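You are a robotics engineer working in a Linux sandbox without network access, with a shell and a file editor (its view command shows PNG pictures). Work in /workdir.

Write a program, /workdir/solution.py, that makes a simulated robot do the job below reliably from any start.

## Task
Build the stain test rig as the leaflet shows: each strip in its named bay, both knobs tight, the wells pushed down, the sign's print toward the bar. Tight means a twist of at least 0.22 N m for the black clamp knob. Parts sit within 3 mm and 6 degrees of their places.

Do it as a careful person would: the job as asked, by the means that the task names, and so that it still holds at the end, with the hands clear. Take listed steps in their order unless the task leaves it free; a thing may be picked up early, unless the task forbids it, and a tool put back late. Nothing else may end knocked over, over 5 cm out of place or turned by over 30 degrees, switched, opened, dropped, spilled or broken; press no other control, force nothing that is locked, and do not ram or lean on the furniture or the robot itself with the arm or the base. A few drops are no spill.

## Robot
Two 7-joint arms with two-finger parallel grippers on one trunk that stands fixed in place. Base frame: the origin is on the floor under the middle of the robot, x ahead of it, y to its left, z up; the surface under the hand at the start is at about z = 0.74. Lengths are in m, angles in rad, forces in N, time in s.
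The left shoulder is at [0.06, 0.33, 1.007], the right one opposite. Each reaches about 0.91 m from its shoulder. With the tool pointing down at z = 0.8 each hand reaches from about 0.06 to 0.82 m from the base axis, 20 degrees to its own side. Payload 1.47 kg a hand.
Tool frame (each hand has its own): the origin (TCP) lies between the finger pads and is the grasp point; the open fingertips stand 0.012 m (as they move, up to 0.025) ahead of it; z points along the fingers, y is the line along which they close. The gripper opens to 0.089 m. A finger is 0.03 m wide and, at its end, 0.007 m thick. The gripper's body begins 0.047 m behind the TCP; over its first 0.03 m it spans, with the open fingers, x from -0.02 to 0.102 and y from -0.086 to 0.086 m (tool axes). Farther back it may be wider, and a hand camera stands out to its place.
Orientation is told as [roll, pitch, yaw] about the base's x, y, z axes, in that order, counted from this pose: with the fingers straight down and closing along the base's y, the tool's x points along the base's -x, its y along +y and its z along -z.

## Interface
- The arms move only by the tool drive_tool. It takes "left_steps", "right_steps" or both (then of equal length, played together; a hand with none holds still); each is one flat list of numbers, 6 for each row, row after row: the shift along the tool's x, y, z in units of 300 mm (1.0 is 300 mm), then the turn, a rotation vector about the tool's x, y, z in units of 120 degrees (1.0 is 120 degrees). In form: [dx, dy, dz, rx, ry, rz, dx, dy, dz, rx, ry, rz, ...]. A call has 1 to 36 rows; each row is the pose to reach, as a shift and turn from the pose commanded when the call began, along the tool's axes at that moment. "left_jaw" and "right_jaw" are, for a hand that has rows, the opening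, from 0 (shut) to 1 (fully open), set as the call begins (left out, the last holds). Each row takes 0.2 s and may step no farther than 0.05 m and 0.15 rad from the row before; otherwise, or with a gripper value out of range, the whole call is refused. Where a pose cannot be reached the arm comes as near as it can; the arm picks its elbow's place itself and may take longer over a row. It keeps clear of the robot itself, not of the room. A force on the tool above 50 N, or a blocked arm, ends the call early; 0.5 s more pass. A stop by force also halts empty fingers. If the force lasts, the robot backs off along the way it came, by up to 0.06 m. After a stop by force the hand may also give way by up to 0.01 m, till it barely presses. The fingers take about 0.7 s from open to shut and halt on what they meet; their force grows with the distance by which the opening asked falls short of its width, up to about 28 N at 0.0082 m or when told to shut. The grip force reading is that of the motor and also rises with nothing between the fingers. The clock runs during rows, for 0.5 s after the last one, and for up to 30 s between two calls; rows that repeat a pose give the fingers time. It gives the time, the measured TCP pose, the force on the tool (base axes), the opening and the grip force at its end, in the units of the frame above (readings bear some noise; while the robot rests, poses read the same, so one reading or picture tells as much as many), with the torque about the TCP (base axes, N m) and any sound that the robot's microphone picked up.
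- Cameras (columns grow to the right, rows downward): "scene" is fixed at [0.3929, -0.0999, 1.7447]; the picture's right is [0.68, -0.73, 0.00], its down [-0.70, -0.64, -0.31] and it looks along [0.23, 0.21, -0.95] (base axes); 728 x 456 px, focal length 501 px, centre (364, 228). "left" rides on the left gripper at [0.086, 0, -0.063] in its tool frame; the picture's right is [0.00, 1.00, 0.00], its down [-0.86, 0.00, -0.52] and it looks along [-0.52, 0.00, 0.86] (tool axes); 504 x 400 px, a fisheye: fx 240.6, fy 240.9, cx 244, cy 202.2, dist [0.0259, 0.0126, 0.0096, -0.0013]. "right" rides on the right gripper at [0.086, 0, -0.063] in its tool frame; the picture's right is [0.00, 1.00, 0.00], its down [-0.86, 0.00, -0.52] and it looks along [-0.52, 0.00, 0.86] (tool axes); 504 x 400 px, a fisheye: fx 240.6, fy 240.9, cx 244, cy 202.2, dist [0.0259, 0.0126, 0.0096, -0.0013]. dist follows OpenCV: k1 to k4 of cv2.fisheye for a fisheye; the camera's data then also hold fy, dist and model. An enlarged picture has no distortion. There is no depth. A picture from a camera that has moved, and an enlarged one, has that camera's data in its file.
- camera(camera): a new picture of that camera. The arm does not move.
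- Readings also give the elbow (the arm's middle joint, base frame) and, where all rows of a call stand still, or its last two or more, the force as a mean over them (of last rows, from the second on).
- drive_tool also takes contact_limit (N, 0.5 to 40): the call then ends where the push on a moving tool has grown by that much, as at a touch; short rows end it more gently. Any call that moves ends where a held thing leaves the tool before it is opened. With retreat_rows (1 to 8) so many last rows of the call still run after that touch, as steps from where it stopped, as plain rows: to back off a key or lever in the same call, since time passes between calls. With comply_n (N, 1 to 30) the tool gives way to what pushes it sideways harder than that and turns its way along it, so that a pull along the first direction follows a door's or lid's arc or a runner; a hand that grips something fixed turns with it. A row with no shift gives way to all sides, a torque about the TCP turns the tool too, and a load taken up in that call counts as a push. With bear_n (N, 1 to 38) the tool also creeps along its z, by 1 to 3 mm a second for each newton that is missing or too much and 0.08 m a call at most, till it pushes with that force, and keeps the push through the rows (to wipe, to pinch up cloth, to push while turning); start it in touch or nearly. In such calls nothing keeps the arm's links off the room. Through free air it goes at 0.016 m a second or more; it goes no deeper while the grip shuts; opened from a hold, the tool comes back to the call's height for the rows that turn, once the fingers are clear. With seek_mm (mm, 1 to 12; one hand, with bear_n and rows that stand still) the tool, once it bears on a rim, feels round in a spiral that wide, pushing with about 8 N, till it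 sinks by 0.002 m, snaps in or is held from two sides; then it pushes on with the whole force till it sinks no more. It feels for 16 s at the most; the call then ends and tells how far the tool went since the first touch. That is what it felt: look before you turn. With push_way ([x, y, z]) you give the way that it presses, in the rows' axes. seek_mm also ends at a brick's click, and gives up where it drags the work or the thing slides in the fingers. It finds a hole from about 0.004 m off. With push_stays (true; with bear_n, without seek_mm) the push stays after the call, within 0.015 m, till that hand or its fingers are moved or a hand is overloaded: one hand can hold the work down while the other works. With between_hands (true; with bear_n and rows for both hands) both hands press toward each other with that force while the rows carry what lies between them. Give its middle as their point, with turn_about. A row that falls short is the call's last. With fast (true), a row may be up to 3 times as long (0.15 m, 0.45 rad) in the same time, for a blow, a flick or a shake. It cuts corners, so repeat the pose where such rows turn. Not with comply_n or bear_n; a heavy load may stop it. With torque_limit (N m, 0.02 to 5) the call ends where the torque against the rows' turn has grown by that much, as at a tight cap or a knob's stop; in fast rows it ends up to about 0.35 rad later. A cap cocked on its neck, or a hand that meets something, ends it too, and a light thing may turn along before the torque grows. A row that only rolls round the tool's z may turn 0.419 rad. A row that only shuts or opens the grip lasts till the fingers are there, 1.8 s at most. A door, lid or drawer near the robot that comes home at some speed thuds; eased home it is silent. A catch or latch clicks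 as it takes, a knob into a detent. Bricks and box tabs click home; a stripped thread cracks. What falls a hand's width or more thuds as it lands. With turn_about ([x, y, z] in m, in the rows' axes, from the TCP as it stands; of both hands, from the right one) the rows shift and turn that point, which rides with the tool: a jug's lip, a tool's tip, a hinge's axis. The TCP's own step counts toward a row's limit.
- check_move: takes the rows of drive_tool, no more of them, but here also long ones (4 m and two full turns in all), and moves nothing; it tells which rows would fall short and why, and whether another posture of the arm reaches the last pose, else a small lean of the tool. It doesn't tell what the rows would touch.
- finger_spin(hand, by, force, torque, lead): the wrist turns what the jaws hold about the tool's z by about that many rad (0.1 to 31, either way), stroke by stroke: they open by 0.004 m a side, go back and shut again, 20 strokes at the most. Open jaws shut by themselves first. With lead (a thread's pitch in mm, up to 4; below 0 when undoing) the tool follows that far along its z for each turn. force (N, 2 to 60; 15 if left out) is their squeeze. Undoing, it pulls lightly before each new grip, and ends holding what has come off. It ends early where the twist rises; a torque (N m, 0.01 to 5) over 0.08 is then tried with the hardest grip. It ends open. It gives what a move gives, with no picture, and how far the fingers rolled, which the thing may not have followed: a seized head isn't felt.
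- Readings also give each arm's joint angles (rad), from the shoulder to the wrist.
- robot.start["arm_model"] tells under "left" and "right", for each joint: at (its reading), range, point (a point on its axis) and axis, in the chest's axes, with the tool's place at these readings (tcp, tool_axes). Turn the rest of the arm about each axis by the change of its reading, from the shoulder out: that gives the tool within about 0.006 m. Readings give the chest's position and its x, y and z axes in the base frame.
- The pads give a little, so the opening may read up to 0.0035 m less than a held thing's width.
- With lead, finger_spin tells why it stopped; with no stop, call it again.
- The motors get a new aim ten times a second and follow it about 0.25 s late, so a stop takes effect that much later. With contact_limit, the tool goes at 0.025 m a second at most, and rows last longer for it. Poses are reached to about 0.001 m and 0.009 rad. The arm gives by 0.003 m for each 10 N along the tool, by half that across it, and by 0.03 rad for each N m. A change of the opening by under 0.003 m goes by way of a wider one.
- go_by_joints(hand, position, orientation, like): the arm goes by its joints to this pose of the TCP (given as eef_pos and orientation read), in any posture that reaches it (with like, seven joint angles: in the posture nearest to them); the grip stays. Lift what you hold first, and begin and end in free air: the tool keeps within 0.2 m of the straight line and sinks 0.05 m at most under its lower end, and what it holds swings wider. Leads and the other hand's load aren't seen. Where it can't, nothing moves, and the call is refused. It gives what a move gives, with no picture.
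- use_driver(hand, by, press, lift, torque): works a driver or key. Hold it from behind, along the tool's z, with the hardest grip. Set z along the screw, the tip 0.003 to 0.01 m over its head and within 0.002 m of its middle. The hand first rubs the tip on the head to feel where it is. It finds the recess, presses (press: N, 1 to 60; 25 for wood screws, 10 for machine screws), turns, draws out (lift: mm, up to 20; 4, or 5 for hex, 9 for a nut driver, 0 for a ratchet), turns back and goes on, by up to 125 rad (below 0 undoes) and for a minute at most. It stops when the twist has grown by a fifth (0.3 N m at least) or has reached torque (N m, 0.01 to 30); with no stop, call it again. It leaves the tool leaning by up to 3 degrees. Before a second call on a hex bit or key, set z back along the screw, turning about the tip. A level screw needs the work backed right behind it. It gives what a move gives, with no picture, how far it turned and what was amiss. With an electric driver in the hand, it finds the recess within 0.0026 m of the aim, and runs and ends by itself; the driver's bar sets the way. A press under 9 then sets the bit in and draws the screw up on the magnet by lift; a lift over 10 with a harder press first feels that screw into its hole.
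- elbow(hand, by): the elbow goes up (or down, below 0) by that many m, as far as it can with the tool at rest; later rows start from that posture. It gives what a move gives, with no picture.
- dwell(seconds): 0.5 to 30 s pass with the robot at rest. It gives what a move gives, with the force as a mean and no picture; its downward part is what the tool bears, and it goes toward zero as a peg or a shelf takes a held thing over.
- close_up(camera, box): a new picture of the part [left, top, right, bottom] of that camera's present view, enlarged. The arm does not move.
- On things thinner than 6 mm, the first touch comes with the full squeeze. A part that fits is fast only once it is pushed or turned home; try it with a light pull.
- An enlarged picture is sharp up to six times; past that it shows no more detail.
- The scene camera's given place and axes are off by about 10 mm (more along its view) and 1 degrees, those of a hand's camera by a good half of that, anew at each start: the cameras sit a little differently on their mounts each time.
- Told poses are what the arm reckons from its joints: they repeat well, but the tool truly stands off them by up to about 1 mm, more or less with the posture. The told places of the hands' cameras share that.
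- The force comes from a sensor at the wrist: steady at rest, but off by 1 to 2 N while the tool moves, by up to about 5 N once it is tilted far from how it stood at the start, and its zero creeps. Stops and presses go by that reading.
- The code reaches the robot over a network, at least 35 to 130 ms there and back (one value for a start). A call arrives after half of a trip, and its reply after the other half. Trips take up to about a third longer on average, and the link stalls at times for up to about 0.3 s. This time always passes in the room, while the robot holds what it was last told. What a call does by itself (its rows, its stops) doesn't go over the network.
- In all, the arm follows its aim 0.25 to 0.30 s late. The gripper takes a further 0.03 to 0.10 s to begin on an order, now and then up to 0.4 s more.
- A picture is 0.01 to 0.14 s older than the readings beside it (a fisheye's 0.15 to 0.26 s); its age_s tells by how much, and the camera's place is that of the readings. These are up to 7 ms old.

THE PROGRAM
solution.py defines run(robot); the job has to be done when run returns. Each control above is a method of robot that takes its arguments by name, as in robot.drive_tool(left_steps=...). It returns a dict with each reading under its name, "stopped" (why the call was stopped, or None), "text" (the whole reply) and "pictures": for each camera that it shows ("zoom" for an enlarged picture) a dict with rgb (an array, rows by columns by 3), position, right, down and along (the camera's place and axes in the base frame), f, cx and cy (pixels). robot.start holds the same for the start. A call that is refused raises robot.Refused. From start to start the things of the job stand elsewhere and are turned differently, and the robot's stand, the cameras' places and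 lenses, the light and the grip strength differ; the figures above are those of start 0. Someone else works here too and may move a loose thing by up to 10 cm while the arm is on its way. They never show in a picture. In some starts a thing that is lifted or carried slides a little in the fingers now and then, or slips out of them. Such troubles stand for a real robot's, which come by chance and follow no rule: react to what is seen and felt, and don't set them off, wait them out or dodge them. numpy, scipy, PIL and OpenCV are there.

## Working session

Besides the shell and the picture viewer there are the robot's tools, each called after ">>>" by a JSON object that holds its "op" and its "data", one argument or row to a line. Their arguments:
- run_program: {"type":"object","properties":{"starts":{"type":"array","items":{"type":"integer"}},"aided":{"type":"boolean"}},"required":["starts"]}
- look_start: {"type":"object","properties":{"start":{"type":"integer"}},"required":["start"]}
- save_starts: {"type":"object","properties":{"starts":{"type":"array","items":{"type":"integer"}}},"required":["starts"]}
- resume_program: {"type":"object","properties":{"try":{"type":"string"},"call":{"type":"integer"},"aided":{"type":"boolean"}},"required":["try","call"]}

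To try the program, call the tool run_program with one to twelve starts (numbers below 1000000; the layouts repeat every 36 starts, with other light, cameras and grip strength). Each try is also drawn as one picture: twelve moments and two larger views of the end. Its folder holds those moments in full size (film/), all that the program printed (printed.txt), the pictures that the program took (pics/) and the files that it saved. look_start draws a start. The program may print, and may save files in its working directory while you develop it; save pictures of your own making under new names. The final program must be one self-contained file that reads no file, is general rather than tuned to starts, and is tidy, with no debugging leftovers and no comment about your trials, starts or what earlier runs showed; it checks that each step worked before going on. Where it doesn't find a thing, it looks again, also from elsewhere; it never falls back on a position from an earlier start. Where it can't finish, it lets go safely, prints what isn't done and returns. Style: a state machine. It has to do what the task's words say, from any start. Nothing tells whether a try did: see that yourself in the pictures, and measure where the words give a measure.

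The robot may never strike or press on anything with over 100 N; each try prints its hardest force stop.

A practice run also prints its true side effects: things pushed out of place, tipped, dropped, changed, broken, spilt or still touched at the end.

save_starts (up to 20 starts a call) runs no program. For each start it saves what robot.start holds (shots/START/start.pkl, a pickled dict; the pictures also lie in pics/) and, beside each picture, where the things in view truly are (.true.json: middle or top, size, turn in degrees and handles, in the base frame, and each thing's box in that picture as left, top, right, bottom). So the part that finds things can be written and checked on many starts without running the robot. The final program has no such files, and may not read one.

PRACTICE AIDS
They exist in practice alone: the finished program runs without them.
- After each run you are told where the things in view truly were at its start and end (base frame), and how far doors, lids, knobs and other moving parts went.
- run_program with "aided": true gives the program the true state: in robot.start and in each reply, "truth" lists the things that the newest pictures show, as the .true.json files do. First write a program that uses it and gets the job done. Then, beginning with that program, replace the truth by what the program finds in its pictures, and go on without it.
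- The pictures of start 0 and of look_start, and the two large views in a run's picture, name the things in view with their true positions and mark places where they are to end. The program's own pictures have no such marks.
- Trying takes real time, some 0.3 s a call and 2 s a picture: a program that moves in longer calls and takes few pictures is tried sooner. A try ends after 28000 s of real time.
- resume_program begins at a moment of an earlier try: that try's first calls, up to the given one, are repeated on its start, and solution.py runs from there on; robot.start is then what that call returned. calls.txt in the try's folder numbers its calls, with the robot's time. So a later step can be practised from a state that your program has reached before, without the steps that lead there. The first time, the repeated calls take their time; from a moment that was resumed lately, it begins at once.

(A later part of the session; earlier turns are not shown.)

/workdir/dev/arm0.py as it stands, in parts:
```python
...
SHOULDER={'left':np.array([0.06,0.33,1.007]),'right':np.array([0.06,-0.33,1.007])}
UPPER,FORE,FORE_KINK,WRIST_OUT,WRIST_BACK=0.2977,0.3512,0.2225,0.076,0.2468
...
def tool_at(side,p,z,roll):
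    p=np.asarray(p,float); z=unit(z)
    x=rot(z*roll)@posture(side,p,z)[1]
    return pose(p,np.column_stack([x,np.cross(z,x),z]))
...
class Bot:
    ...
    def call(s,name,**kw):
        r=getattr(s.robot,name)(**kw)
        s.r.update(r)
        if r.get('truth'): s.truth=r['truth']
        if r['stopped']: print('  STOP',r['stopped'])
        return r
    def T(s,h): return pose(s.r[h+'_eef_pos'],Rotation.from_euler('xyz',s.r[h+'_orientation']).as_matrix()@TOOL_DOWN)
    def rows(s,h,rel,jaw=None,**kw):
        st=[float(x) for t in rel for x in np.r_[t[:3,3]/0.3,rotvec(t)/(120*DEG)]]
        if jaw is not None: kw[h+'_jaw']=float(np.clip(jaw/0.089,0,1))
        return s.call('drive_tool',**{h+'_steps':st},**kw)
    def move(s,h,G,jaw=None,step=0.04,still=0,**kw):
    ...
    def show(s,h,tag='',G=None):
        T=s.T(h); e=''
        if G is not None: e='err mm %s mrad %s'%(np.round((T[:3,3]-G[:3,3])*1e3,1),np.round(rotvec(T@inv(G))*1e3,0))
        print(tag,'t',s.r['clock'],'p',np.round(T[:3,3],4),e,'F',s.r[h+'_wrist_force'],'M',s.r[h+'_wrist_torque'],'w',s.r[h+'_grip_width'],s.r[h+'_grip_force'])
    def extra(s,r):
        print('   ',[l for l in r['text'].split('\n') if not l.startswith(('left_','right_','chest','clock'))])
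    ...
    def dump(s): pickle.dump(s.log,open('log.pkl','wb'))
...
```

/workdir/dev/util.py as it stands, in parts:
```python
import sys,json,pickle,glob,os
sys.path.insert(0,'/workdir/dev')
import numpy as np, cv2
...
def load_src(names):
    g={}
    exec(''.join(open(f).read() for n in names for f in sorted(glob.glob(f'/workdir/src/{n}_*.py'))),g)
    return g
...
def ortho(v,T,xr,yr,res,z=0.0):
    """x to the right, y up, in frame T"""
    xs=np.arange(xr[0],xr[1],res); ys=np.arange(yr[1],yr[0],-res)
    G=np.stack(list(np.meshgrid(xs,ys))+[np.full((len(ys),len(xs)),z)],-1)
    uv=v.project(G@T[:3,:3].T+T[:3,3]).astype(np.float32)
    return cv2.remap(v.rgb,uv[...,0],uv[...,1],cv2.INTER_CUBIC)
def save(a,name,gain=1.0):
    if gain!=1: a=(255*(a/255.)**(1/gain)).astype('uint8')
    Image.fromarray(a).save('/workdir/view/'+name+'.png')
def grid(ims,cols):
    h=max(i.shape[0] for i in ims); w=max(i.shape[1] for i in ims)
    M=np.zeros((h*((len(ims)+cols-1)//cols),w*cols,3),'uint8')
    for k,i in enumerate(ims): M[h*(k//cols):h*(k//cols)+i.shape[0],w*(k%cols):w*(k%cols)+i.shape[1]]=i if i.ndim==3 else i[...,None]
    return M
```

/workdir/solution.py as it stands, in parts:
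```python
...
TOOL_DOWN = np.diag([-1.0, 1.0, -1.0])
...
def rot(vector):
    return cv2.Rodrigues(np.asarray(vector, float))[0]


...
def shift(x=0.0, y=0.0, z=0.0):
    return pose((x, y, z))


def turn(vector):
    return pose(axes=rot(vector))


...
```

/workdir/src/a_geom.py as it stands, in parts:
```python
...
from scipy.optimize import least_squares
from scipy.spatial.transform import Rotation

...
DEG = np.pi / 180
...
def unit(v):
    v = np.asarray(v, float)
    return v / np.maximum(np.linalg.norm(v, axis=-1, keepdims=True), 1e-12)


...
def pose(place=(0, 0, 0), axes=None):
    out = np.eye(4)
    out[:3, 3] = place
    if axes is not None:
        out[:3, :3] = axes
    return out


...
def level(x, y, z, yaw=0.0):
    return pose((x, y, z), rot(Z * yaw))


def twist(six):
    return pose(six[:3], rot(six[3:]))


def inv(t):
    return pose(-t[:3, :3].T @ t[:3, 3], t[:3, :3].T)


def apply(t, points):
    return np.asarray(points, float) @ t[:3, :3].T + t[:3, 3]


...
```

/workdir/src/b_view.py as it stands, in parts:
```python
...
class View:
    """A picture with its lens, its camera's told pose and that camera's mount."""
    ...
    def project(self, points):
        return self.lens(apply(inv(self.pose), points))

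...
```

View /workdir/view/a.png

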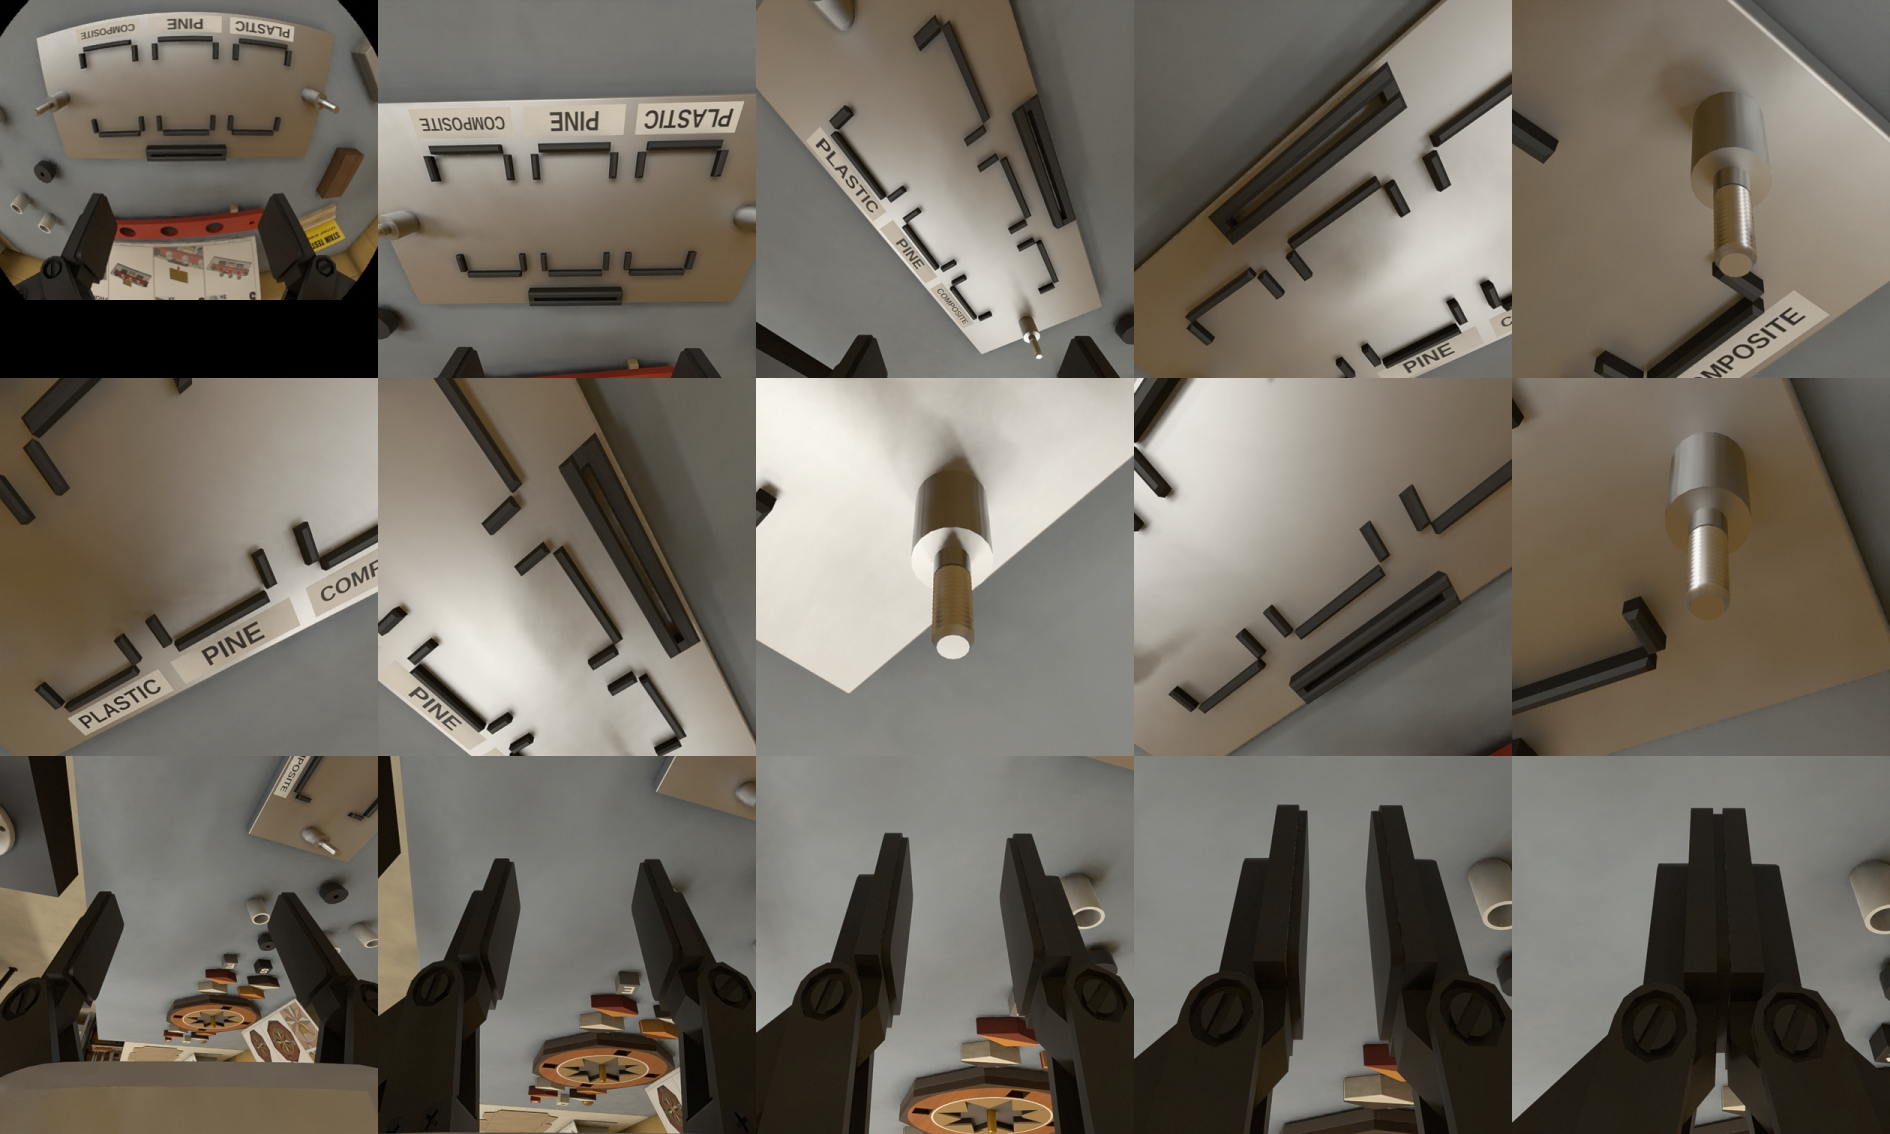

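View /workdir/runs/004_start2/film.png

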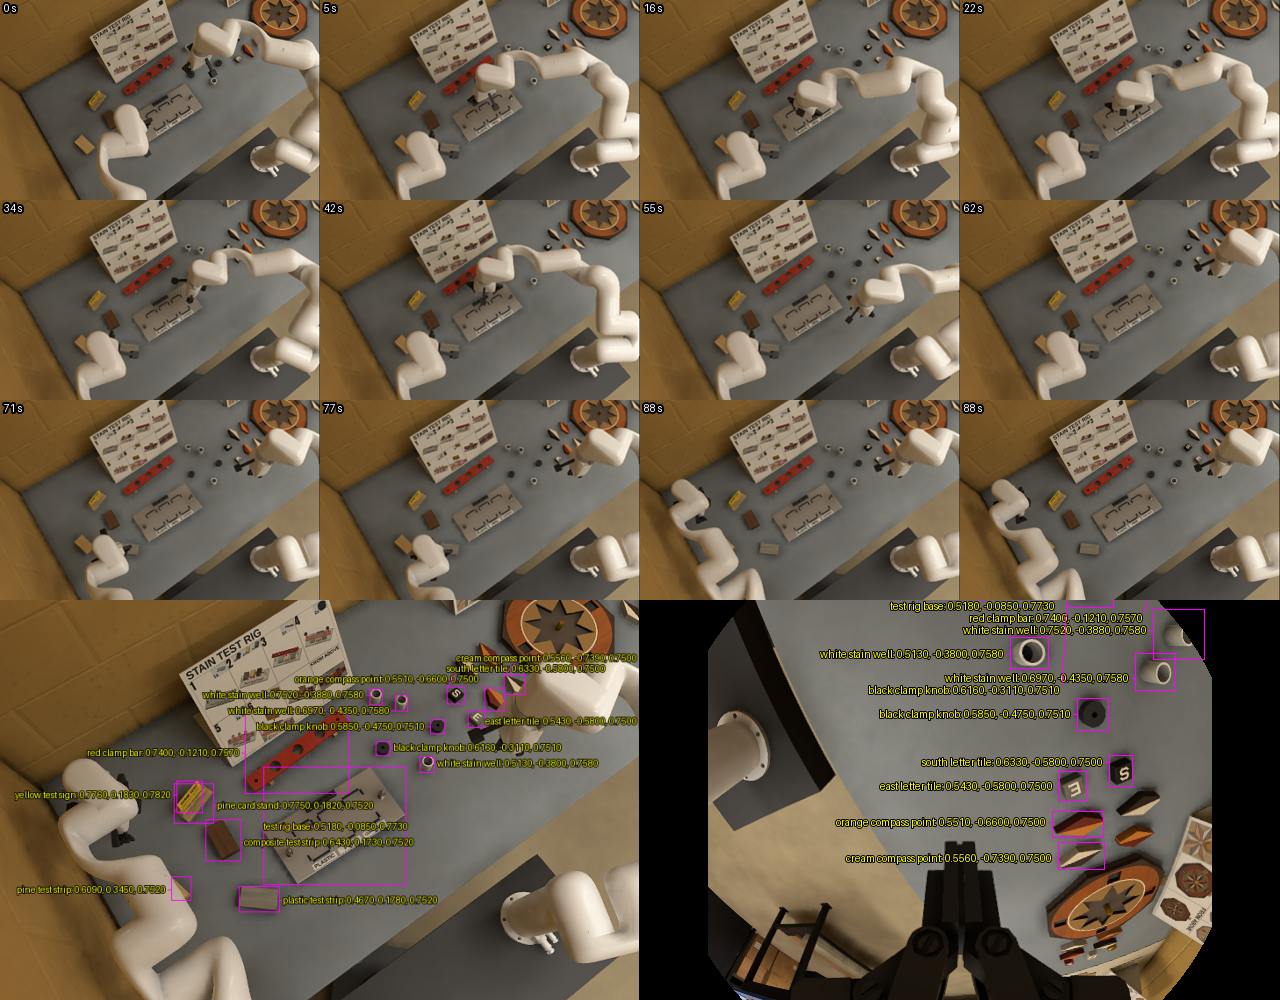

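```bash
cd /workdir; python3 - <<'E'
import sys; sys.path.insert(0,'/workdir/dev')
from util import *
globals().update(load_src('ab'))
L=pickle.load(open('runs/004_start2/log.pkl','rb'))
B=level(0.518,-0.085,0.752,-92*DEG)
ims=[]
for i in (1,6):
    v=View(L[i]['pic']); o=ortho(v,B,(-.175,.175),(-.09,.09),0.0002)
    for x in np.arange(-170,171,10): cv2.line(o,((x+175)*5,440),((x+175)*5,460),(0,255,255)); cv2.putText(o,str(x),((x+175)*5-10,475),0,0.4,(0,255,255))
    for y in np.arange(-80,81,10): cv2.line(o,(865,(90-y)*5),(885,(90-y)*5),(0,255,255)); cv2.putText(o,str(y),(890,(90-y)*5),0,0.4,(0,255,255))
    ims.append(o)
save(grid(ims,1),'a',1.2)
E
```

```text
(no output)
```

View /workdir/view/a.png

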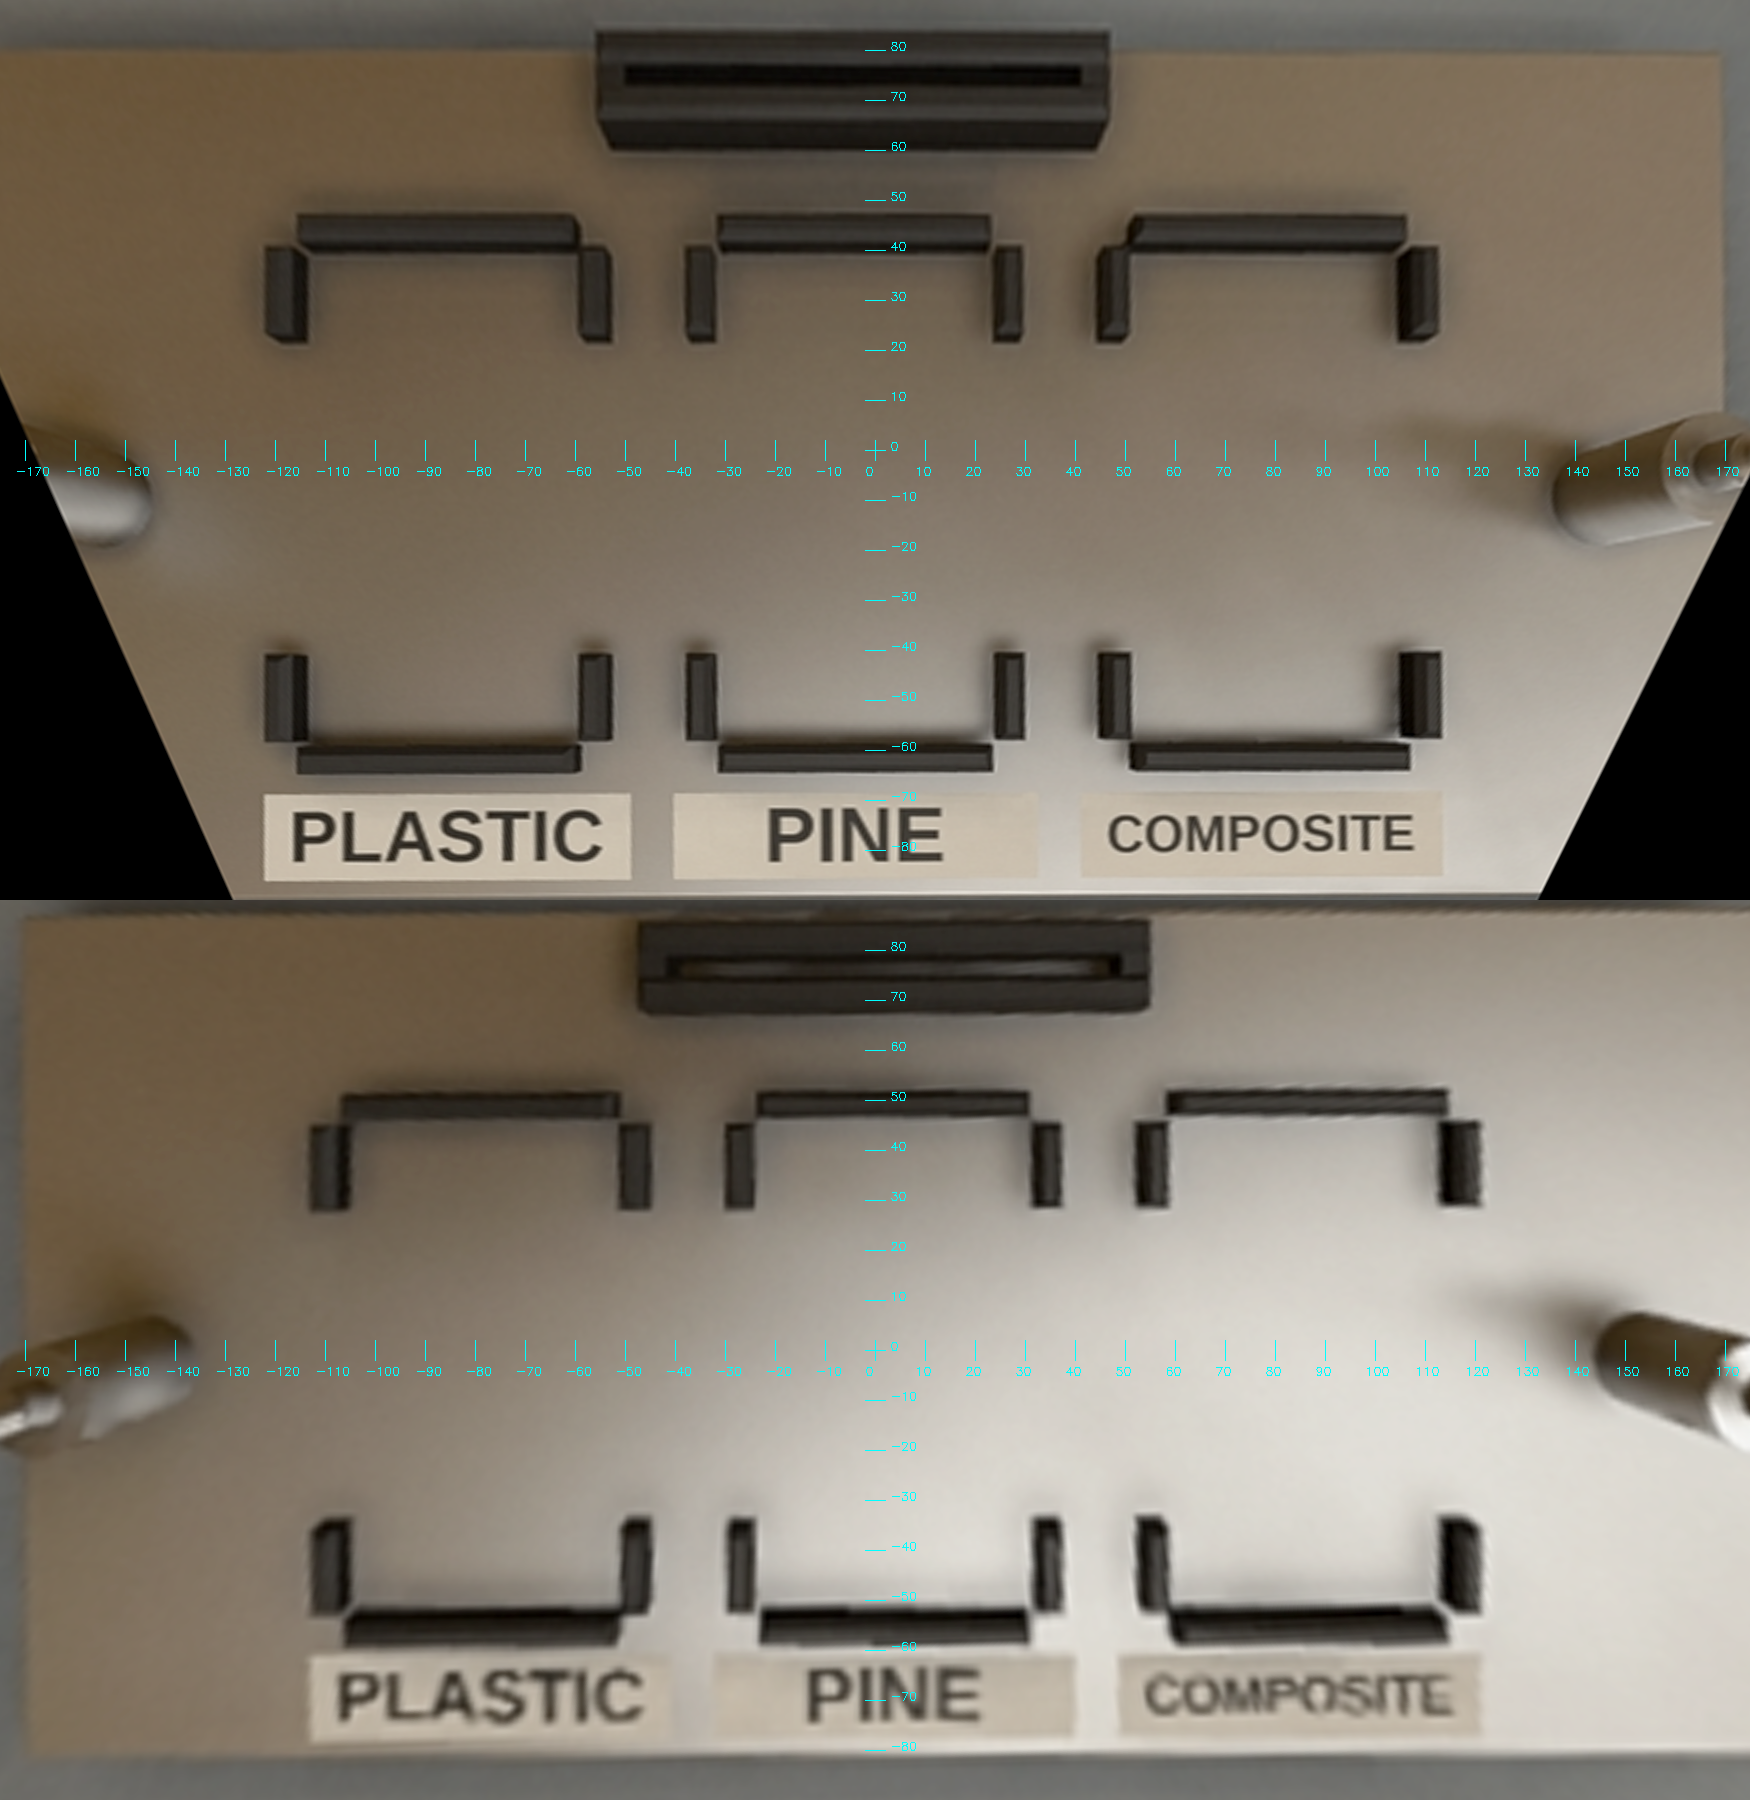

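```bash
cd /workdir; sed -i 's/^from scipy.spatial.transform import Rotation/from scipy.spatial import ConvexHull\nfrom scipy.spatial.transform import Rotation/' src/a_geom.py
cat > dev/meas.py <<'E'
from util import *
globals().update(load_src('ab'))
class Solid:
    def __init__(s,V):
        s.V=np.array(V,float); h=ConvexHull(s.V); E=[]
        for i,(tri,nb) in enumerate(zip(h.simplices,h.neighbors)):
            for k,j in enumerate(nb):
                if j>i and h.equations[i,:3]@h.equations[j,:3]<0.99999: E.append((*np.delete(tri,k),i,j))
        E=np.array(E); s.E=E[:,:2]; s.N=h.equations[E[:,2:]]; s.planes=np.unique(h.equations.round(7),axis=0)
    def hides(s,eye,P,eps=2e-4):
        a=s.planes[:,:3]@eye+s.planes[:,3]+eps; b=P@s.planes[:,:3].T+s.planes[:,3]+eps
        t=a/np.where(abs(a-b)<1e-12,1e-12,a-b)
        lo=np.where(a>b,t,-np.inf).max(1); hi=np.where(a<b,t,np.inf).min(1)
        return np.maximum(lo,0)<np.minimum(hi,1)
def boxv(x0,x1,y0,y1,z0,z1): return np.array(list(itertools.product((x0,x1),(y0,y1),(z0,z1))),float)
def ringv(r,z,c=(0,0),n=32): a=np.arange(n)*2*np.pi/n; return np.c_[c[0]+r*np.cos(a),c[1]+r*np.sin(a),np.full(n,z)]
def corr(v,T,parts,k,spacing=0.002,minst=4):
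    """parts: list of (V,mode). mode: 'dark','any','all','rim','occ'"""
    eye=apply(inv(T),v.pose[:3,3]); S=[Solid(V) if m!='rim' else None for V,m in parts]; out=[];base=0
    img=v.rgb.astype(np.float32)
    for (V,m),s in zip(parts,S):
        if m=='rim': E=np.c_[np.arange(len(V)),np.roll(np.arange(len(V)),1)]
        else:
            f=s.N[...,:3]@eye+s.N[...,3]>0
            E=s.E[(f[:,0]!=f[:,1])|((m=='all')&f[:,0]&((s.N[:,0,:3]*s.N[:,1,:3]).sum(1)<0.8))] if m!='occ' else []
        for i,j in E:
            n=max(1,int(np.linalg.norm(V[i]-V[j])/spacing))
            for q in (np.arange(n)+.5)/n: out.append((base+i,base+j,q,m=='dark',*V.mean(0)))
        base+=len(V)
    o=np.array(out); A=np.vstack([V for V,m in parts]); I,J,F=o[:,0].astype(int),o[:,1].astype(int),o[:,2:3]
    P=A[I]*(1-F)+A[J]*F; ok=np.ones(len(P),bool)
    for s in S:
        if s is not None: ok&=~s.hides(eye,P)
    uv=v.project(apply(T,P)); t=unit(v.project(apply(T,P+unit(A[J]-A[I])*1e-4))-uv); n=t[:,::-1]*[1,-1]
    n*=np.sign(((uv-v.project(apply(T,P+unit(o[:,4:]-P)*1e-4)))*n).sum(1))[:,None]
    ok&=(uv>k+2).all(1)&(uv<v.size-k-2).all(1)&(apply(inv(v.pose)@T,P)[:,2]>0.01)
    I,J,F,uv,t,n,dark=I[ok],J[ok],F[ok],uv[ok],t[ok],n[ok],o[ok,3]>0
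    if not len(I): return I,J,F,uv,n
    d=np.arange(-k-2,k+2.1,0.5)
    G=(uv[:,None,None]+d[None,:,None,None]*n[:,None,None]+np.arange(-2,3)[None,None,:,None]*t[:,None,None]).astype(np.float32).reshape(len(uv),-1,2)
    pr=cv2.remap(img,G[...,0],G[...,1],cv2.INTER_LINEAR).reshape(len(uv),len(d),5,3).mean(2)
    g=ndimage.gaussian_filter1d(pr,1.5,axis=1,order=1)*2
    st=np.where(dark[:,None],g.mean(2),np.linalg.norm(g,axis=2)/1.7)
    pk=(st>=np.roll(st,1,1))&(st>np.roll(st,-1,1))&(abs(d)<=k)
    b=np.argmax(st*pk*np.exp(-.5*(d/k)**2),1); r=np.arange(len(b)); b=np.clip(b,1,len(d)-2)
    y0,y1,y2=st[r,b-1],st[r,b],st[r,b+1]; off=d[b]+0.25*(y0-y2)/np.minimum(y0-2*y1+y2,-1e-6)
    ok=pk[r,b]&(y1>minst)
    return I[ok],J[ok],F[ok],(uv+n*off[:,None])[ok],n[ok]
def resid(v,T,A,c):
    I,J,F,uv,n=c
    return ((v.project(apply(T,A[I]*(1-F)+A[J]*F))-uv)*n).sum(1)
def draw(v,T,parts,sc=2,gain=1.3,col=(0,255,0),im=None):
    if im is None: im=cv2.resize((255*(v.rgb/255.)**(1/gain)).astype('uint8'),None,fx=sc,fy=sc,interpolation=cv2.INTER_CUBIC)
    eye=apply(inv(T),v.pose[:3,3])
    for V,m in parts:
        if m=='rim': E=np.c_[np.arange(len(V)),np.roll(np.arange(len(V)),1)]
        else:
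            s=Solid(V); f=s.N[...,:3]@eye+s.N[...,3]>0; E=s.E[(f[:,0]!=f[:,1])|(f[:,0]&((s.N[:,0,:3]*s.N[:,1,:3]).sum(1)<0.9))]
        for i,j in E:
            n=max(2,int(np.linalg.norm(V[i]-V[j])/0.0008))
            for p in v.project(apply(T,np.linspace(V[i],V[j],n))):
                x,y=((p+.5)*sc).astype(int)
                if 0<=x<im.shape[1] and 0<=y<im.shape[0]: im[y,x]=col
    return im
def rig(p):
    p={k:v*1e-3 for k,v in p.items()}; out=[]
    def wall(inner,t,h,cw,ch,a0,a1): return np.array([(a,u,z) for a in (a0,a1) for u,z in ((inner,0),(inner+t,0),(inner+t,h),(inner+cw,h),(inner,h-ch))])
    for b in (-1,0,1):
        c=np.array([b*p['pitch'],p['cy'],0])
        for s in (-1,1):
            out.append((wall(p['iy'],p['t'],p['h'],p['cw'],p['ch'],-p['el'],p['el'])*[1,s,1]+c,'dark'))
            for q in (-1,1): out.append((wall(p['ix'],p['t'],p['h'],p['cw'],p['ch'],p['s0'],p['s1'])[:,[1,0,2]]*[q,s,1]+c,'dark'))
    out.append((boxv(-p['sx'],p['sx'],p['sy']-p['sw'],p['sy']+p['sw'],0,p['sh']),'dark'))
    for s in (-1,1):
        c=(s*p['stud'],p['sty'])
        out.append((np.vstack([ringv(p['r1'],0,c),ringv(p['r1'],p['h1'],c)]),'all'))
        out.append((np.vstack([ringv(p['r2'],p['h1'],c),ringv(p['r2'],p['h2'],c),ringv(p['r3'],p['h3'],c)]),'all'))
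    out.append((boxv(-p['px'],p['px'],-p['py'],p['py'],-.012,0),'any'))
    return out
E
cat > dev/m1.py <<'E'
from meas import *
L=pickle.load(open('/workdir/runs/004_start2/log.pkl','rb'))[:24]
Vs=[View(l['pic']) for l in L]
p=dict(pitch=78,cy=-6,iy=46,ix=26,t=4,h=6,cw=1.5,ch=2,el=25,s0=29,s1=45,sx=46,sy=66,sw=8,sh=12,stud=142,sty=-6,r1=9,h1=25,r2=4,h2=52,r3=3,h3=54,px=165,py=80)
x=np.zeros(12); x[2]=0.004;B0=level(0.518,-0.085,0.752,-92*DEG)
# initial mount from manual picks
for v in Vs: v.fix=np.eye(4)
obs=[]
for i,pts in ((1,[(265,794),(265,880),(1443,792),(1443,877),(1720,52)]),(6,[(310,1656-900),(310,1742-900),(1481,1653-900),(1481,1737-900),(22,15)])):
    W=apply(B0,[(a/5e3-.175,.09-b/5e3,0) for a,b in pts]); M=[(-.113,-.062,0),(-.113,-.078,0),(.113,-.062,0),(.113,-.078,0),(.165 if i==1 else -.165,.08,0)]
    obs.append((Vs[i],Vs[i].project(W),np.array(M)))
def setx(x):
    for v in Vs: v.fix=twist(x[6:12])
    return B0@twist(x[:6])
def f(x):
    B=setx(x); return np.concatenate([(v.project(apply(B,M))-uv).ravel() for v,uv,M in obs]+[x*100])
x=least_squares(f,x).x; print(x)
keys=list(p)
for k,free,sel in ((5,0,range(12)),(4,0,range(12)),(6,0,range(24)),(5,1,range(24)),(4,1,range(24)),(3,1,range(24))):
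    B=setx(x); parts=rig(p); C={i:corr(Vs[i],B,parts,k) for i in sel}; A0=np.vstack([V for V,m in parts]); p0=np.array([p[q] for q in keys])
    def f(y):
        B=setx(y[:12]*1e-3); A=np.vstack([V for V,m in rig(dict(zip(keys,y[12:])))]) if free else A0
        return np.concatenate([resid(Vs[i],B,A,C[i]) for i in sel]+[y[:12]*0.02]+([(y[12:]-p0)*0.3] if free else []))
    r=least_squares(f,np.r_[x*1e3,p0] if free else x*1e3,loss='cauchy',f_scale=k/4,max_nfev=25); x=r.x[:12]*1e-3
    if free: p=dict(zip(keys,r.x[12:]))
    print(k,len(r.fun),np.median(abs(r.fun)),x*1e3)
print({k:round(float(v),2) for k,v in p.items()})
B=setx(x)
# per-view free poses
Ts=[]
for it in range(3):
  Ts=[];parts=rig(p);A=np.vstack([V for V,m in parts]);C=[]
  for i,v in enumerate(Vs):
    y=np.zeros(6)
    for k in (4,2):
        c=corr(v,B@twist(y),parts,k); r=least_squares(lambda y:np.r_[resid(v,B@twist(y),A,c),y*200],y,loss='cauchy',f_scale=.5,x_scale=1e-3); y=r.x
    Ts.append(B@twist(y));C.append(corr(v,Ts[-1],parts,3))
    if it==2: print(i,(y*1e3).round(2),np.median(abs(r.fun)).round(2))
  p0=np.array([p[q] for q in keys])
  def f(y):
    A=np.vstack([V for V,m in rig(dict(zip(keys,y)))]); return np.concatenate([resid(v,T,A,c) for v,T,c in zip(Vs,Ts,C)]+[(y-p0)*.2])
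  p=dict(zip(keys,least_squares(f,p0,loss='cauchy',f_scale=.5).x))
print({k:round(float(v),2) for k,v in p.items()})
pickle.dump((p,x,Ts),open('/workdir/dev/m1.pkl','wb'))
save(grid([draw(Vs[i],Ts[i],rig(p)) for i in (12,16,17,22)],2),'a')
E
cd dev; time python3 m1.py
```

```text
[ 0.0002 -0.0006  0.0043  0.0107  0.0041  0.0005 -0.004   0.0018  0.0061 -0.0037 -0.      0.0007]
5 14386 0.8588152087903717 [ -0.2199   0.1404  39.2652 -12.3089   1.425   49.7337  -5.1502  19.3821 -21.8202  -5.2775  21.4381 -42.2457]
4 14479 0.8487764614000654 [ -0.1959   0.1855  41.1418 -14.861    2.2345   6.1527  -3.2209  20.1755 -23.3378  -5.5222  -1.9585  -5.1573]
6 18445 1.0324121273282185 [ -0.1437   0.2913  -7.9819 -13.3399   1.5611   5.1138  -3.1896  -5.6558  18.6607  -7.0468  -2.4894  -4.4995]
5 18343 0.3069744525445879 [ -0.1914  -0.5057  34.4907  -1.9454   0.7002   5.9226  -3.2688  16.1592 -16.8322  -6.5485  -2.0734  -4.8138]
4 18336 0.2963062494821411 [ -0.1849  -0.5649  36.1447  -0.4482   0.4335   6.6712  -3.3447  16.9168 -17.7919  -6.2603  -1.5467  -5.1825]
3 18377 0.2908139777082166 [ -0.1839  -0.5678  33.9741  -0.4243   0.3798   7.1385  -3.3162  15.7893 -15.864   -6.1867  -1.5465  -5.657 ]
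{'pitch': 76.11, 'cy': -5.09, 'iy': 45.89, 'ix': 25.91, 't': 4.85, 'h': 5.73, 'cw': 1.41, 'ch': 0.11, 'el': 24.89, 's0': 29.14, 's1': 44.89, 'sx': 45.52, 'sy': 67.94, 'sw': 7.85, 'sh': 10.5, 'stud': 140.0, 'sty': -4.93, 'r1': 8.84, 'h1': 24.8, 'r2': 3.66, 'h2': 49.54, 'r3': 3.02, 'h3': 50.9, 'px': 163.99, 'py': 79.26}
0 [ 0.75  0.11 -0.08 -1.26  4.77 -0.36] 0.14
1 [ 0.27  0.04  0.25 -1.42  3.2  -0.4 ] 0.11
2 [-0.14 -0.07 -0.07 -2.36  1.23 -0.75] 0.11
3 [-0.16  0.17  0.21 -2.15  1.15  0.12] 0.1
4 [-0.28 -0.01  0.16 -0.16  0.58 -0.25] 0.13
5 [-0.1   0.07  0.3  -0.15  0.88 -0.35] 0.11
6 [-0.25 -0.2  -0.48 -1.27 -0.08  0.42] 0.16
7 [-0.13 -0.15 -0.09  1.62  0.66  0.31] 0.17
8 [-0.02  0.15 -0.48 -1.61  2.05  0.06] 0.13
9 [ 0.   -0.07 -0.28 -1.03  2.92  0.69] 0.11
10 [ 0.24 -0.1  -0.54 -3.25  4.16  0.75] 0.12
11 [ 0.14 -0.22 -0.34 -2.37  3.59  0.76] 0.12
12 [ 0.12  0.08  0.03  1.28  0.21 -0.49] 0.14
13 [-0.09 -0.83  0.52  5.24 -2.88  9.68] 0.23
14 [ 0.61  0.87  0.39  2.94 -2.42  0.99] 0.2
15 [-0.55  0.1   0.33 -0.35  4.29  0.47] 0.13
16 [-0.01 -0.13  0.76  4.43  1.18 -0.41] 0.18
17 [-0.53  0.41  1.43  3.75  3.62  2.96] 0.17
18 [-0.89  0.39  0.88  1.54 -0.29  1.43] 0.3
19 [-0.06  0.36  0.62  1.08 -1.72 -0.46] 0.11
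20 [ 0.38  0.23  0.49  1.59  2.69 -0.57] 0.08
21 [-0.81  0.22  1.55 -2.85  1.16 -4.63] 0.25
22 [ -0.35  -1.08   1.15 -14.94   1.78  -0.49] 0.22
23 [ 0.23 -0.09  0.93 -1.58  2.13 -0.2 ] 0.16
{'pitch': 76.08, 'cy': -5.1, 'iy': 45.93, 'ix': 25.9, 't': 4.88, 'h': 5.44, 'cw': 3.18, 'ch': -0.1, 'el': 24.92, 's0': 29.12, 's1': 44.96, 'sx': 45.47, 'sy': 67.95, 'sw': 7.84, 'sh': 10.49, 'stud': 140.0, 'sty': -4.98, 'r1': 8.91, 'h1': 25.12, 'r2': 3.93, 'h2': 49.07, 'r3': 3.01, 'h3': 50.86, 'px': 164.0, 'py': 79.24}
real	0m22.895s
user	0m32.730s
sys	0m0.216s
```

View /workdir/view/a.png

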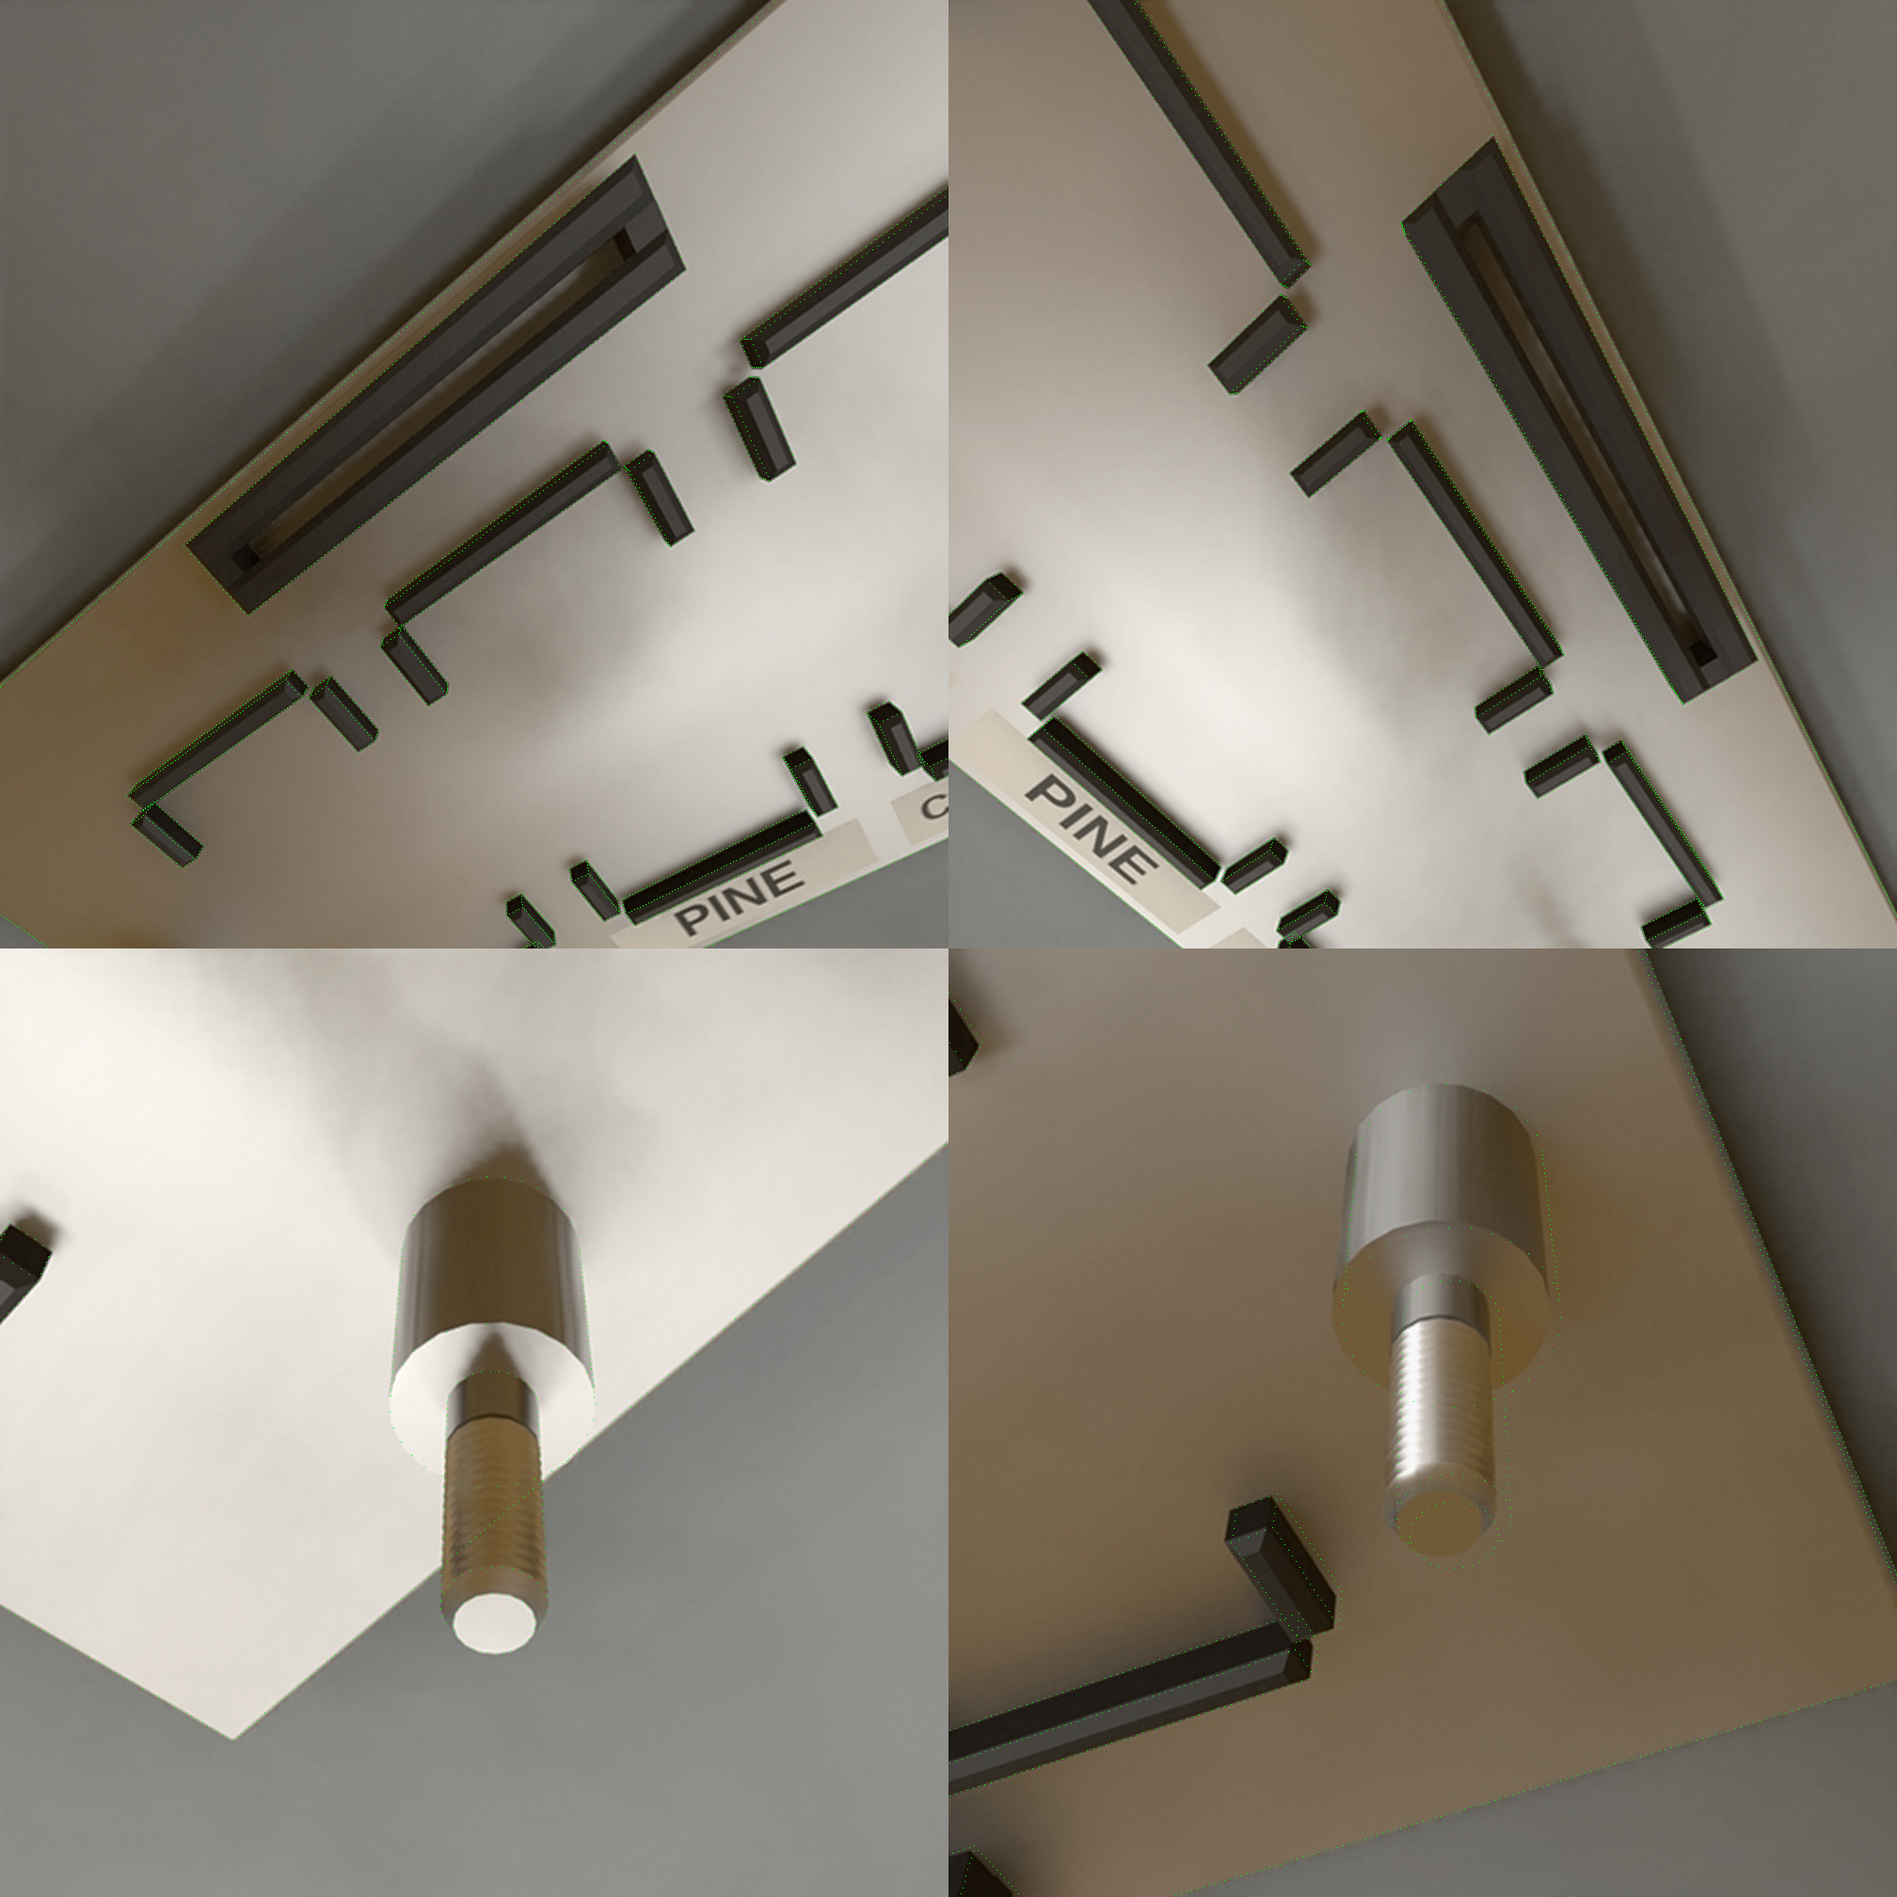

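```bash
cd /workdir; cat >> dev/arm0.py <<'E'
def angle_about(a,b,axis): return np.arctan2(np.cross(a,b)@axis,a@b-(a@axis)*(b@axis))
def joints(side,T,sw=0.0):
    s=SHOULDER[side]; p,z=T[:3,3],T[:3,2]; fore=unit((p-s)*[1,1,0])
    for _ in range(12):
        out=unit(fore-z*(fore@z)); w=p-WRIST_BACK*z-WRIST_OUT*out-s; d=np.linalg.norm(w)
        hinge=rot(unit(w)*sw)@unit(np.cross(Z,w))
        aw=np.arccos(np.clip((FORE**2+d*d-UPPER**2)/(2*FORE*d),-1,1))
        fore=rot(hinge*(aw+FORE_KINK))@unit(w)
    as_=np.arccos(np.clip((UPPER**2+d*d-FORE**2)/(2*UPPER*d),-1,1))
    upper=rot(-hinge*(as_+0.1773))@unit(w)
    wr=np.cross(out,z); res=[]
    for br in (1,-1):
        a2=unit(np.cross(Z,upper))*br
        q=np.array([angle_about(Y,a2,Z),angle_about(Z,upper,a2),angle_about(a2,hinge,upper),aw+as_+FORE_KINK+0.1773,angle_about(hinge,wr,fore),angle_about(fore,z,wr),angle_about(out,T[:3,0],z)])
        if side=='left': q[::2]*=-1
        res.append(q)
    return res
def goj(b,h,G,sw=0.0):
    q=min(joints(h,G,sw),key=lambda q:abs(q[2])+abs(q[0]))
    r=b.call('go_by_joints',hand=h,position=[float(x) for x in G[:3,3]],orientation=[float(x) for x in Rotation.from_matrix(G[:3,:3]@TOOL_DOWN).as_euler('xyz')],like=[float(x) for x in q])
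    return r,q
E
cat > dev/x2.py <<'E'
def run(robot):
    b=Bot(robot)
    def go(h,G,sw=0):
        try:
            r,q=goj(b,h,G,sw); b.show(h,'J',G); print('     q',b.r[h+'_joint angles'],'want',q.round(3),'elbow',b.r[h+'_elbow']); b.extra(r)
        except robot.Refused as e: print('REF',e)
    go('left',tool_at('left',[0.45,0.25,1.0],-Z,1.57),0.3)
    go('left',tool_at('left',[0.65,0.36,0.9],-Z,1.57),0.4)
    go('left',tool_at('left',[0.35,0.33,1.0],-Z,1.57),0.3)
    b.call('camera',camera='scene')
    h='right'
    go(h,tool_at(h,[0.4,-0.3,0.9],-Z,-1.57))
    go(h,tool_at(h,[0.5,0.0,0.9],-Z,2.5))
    G=tool_at(h,[0.35,-0.3,0.80],-Z,0.5); go(h,G)
    for i in range(2): b.call('dwell',seconds=0.5); b.show(h,'dwell',G)
    for i in range(6):
        b.rows(h,[inv(b.T(h))@G]*2); b.show(h,'corr',G)
    for d in (1,1,1,-1,-1,-1):
        b.rows(h,[shift(x=d*0.0004)]*2); b.show(h,'x%d'%d,G)
    for d in (1,1,1,1,-1,-1,-1,-1):
        b.rows(h,[turn(Z*d*0.002)]*2); b.show(h,'rz%d'%d,G)
    for w in (0.089,0.07,0.05,0.036,0.02,0.003):
        b.move(h,G,jaw=w,still=4)
        r=b.rows(h,[shift(z=0.005*i) for i in range(1,13)],contact_limit=3); b.show(h,'touch %.3f'%w); b.extra(r)
        b.call('dwell',seconds=0.5); b.show(h,'dwell')
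    for i in range(3): b.rows(h,[shift(z=0.002)]*3); b.show(h,'push')
    b.move(h,G)
    r=b.rows(h,[shift(z=0.03)]+[shift(z=0.03+0.001*i) for i in range(1,13)],contact_limit=3); b.show(h,'slow touch')
    r=b.rows(h,[np.eye(4)]*5,bear_n=8); b.show(h,'bear'); b.extra(r)
    b.call('dwell',seconds=0.5); b.show(h,'dwell')
    b.move(h,G)
    r=b.call('check_move',right_steps=[2.,0,0,0,0,0]); print(r['text'],list(r))
E
cat src/a_*.py src/b_*.py dev/arm0.py dev/x2.py > solution.py; cat > last.sh <<'E'
cat $(ls -d /workdir/runs/* | tail -1)/printed.txt
E
chmod +x last.sh
```

```text
(no output)
```

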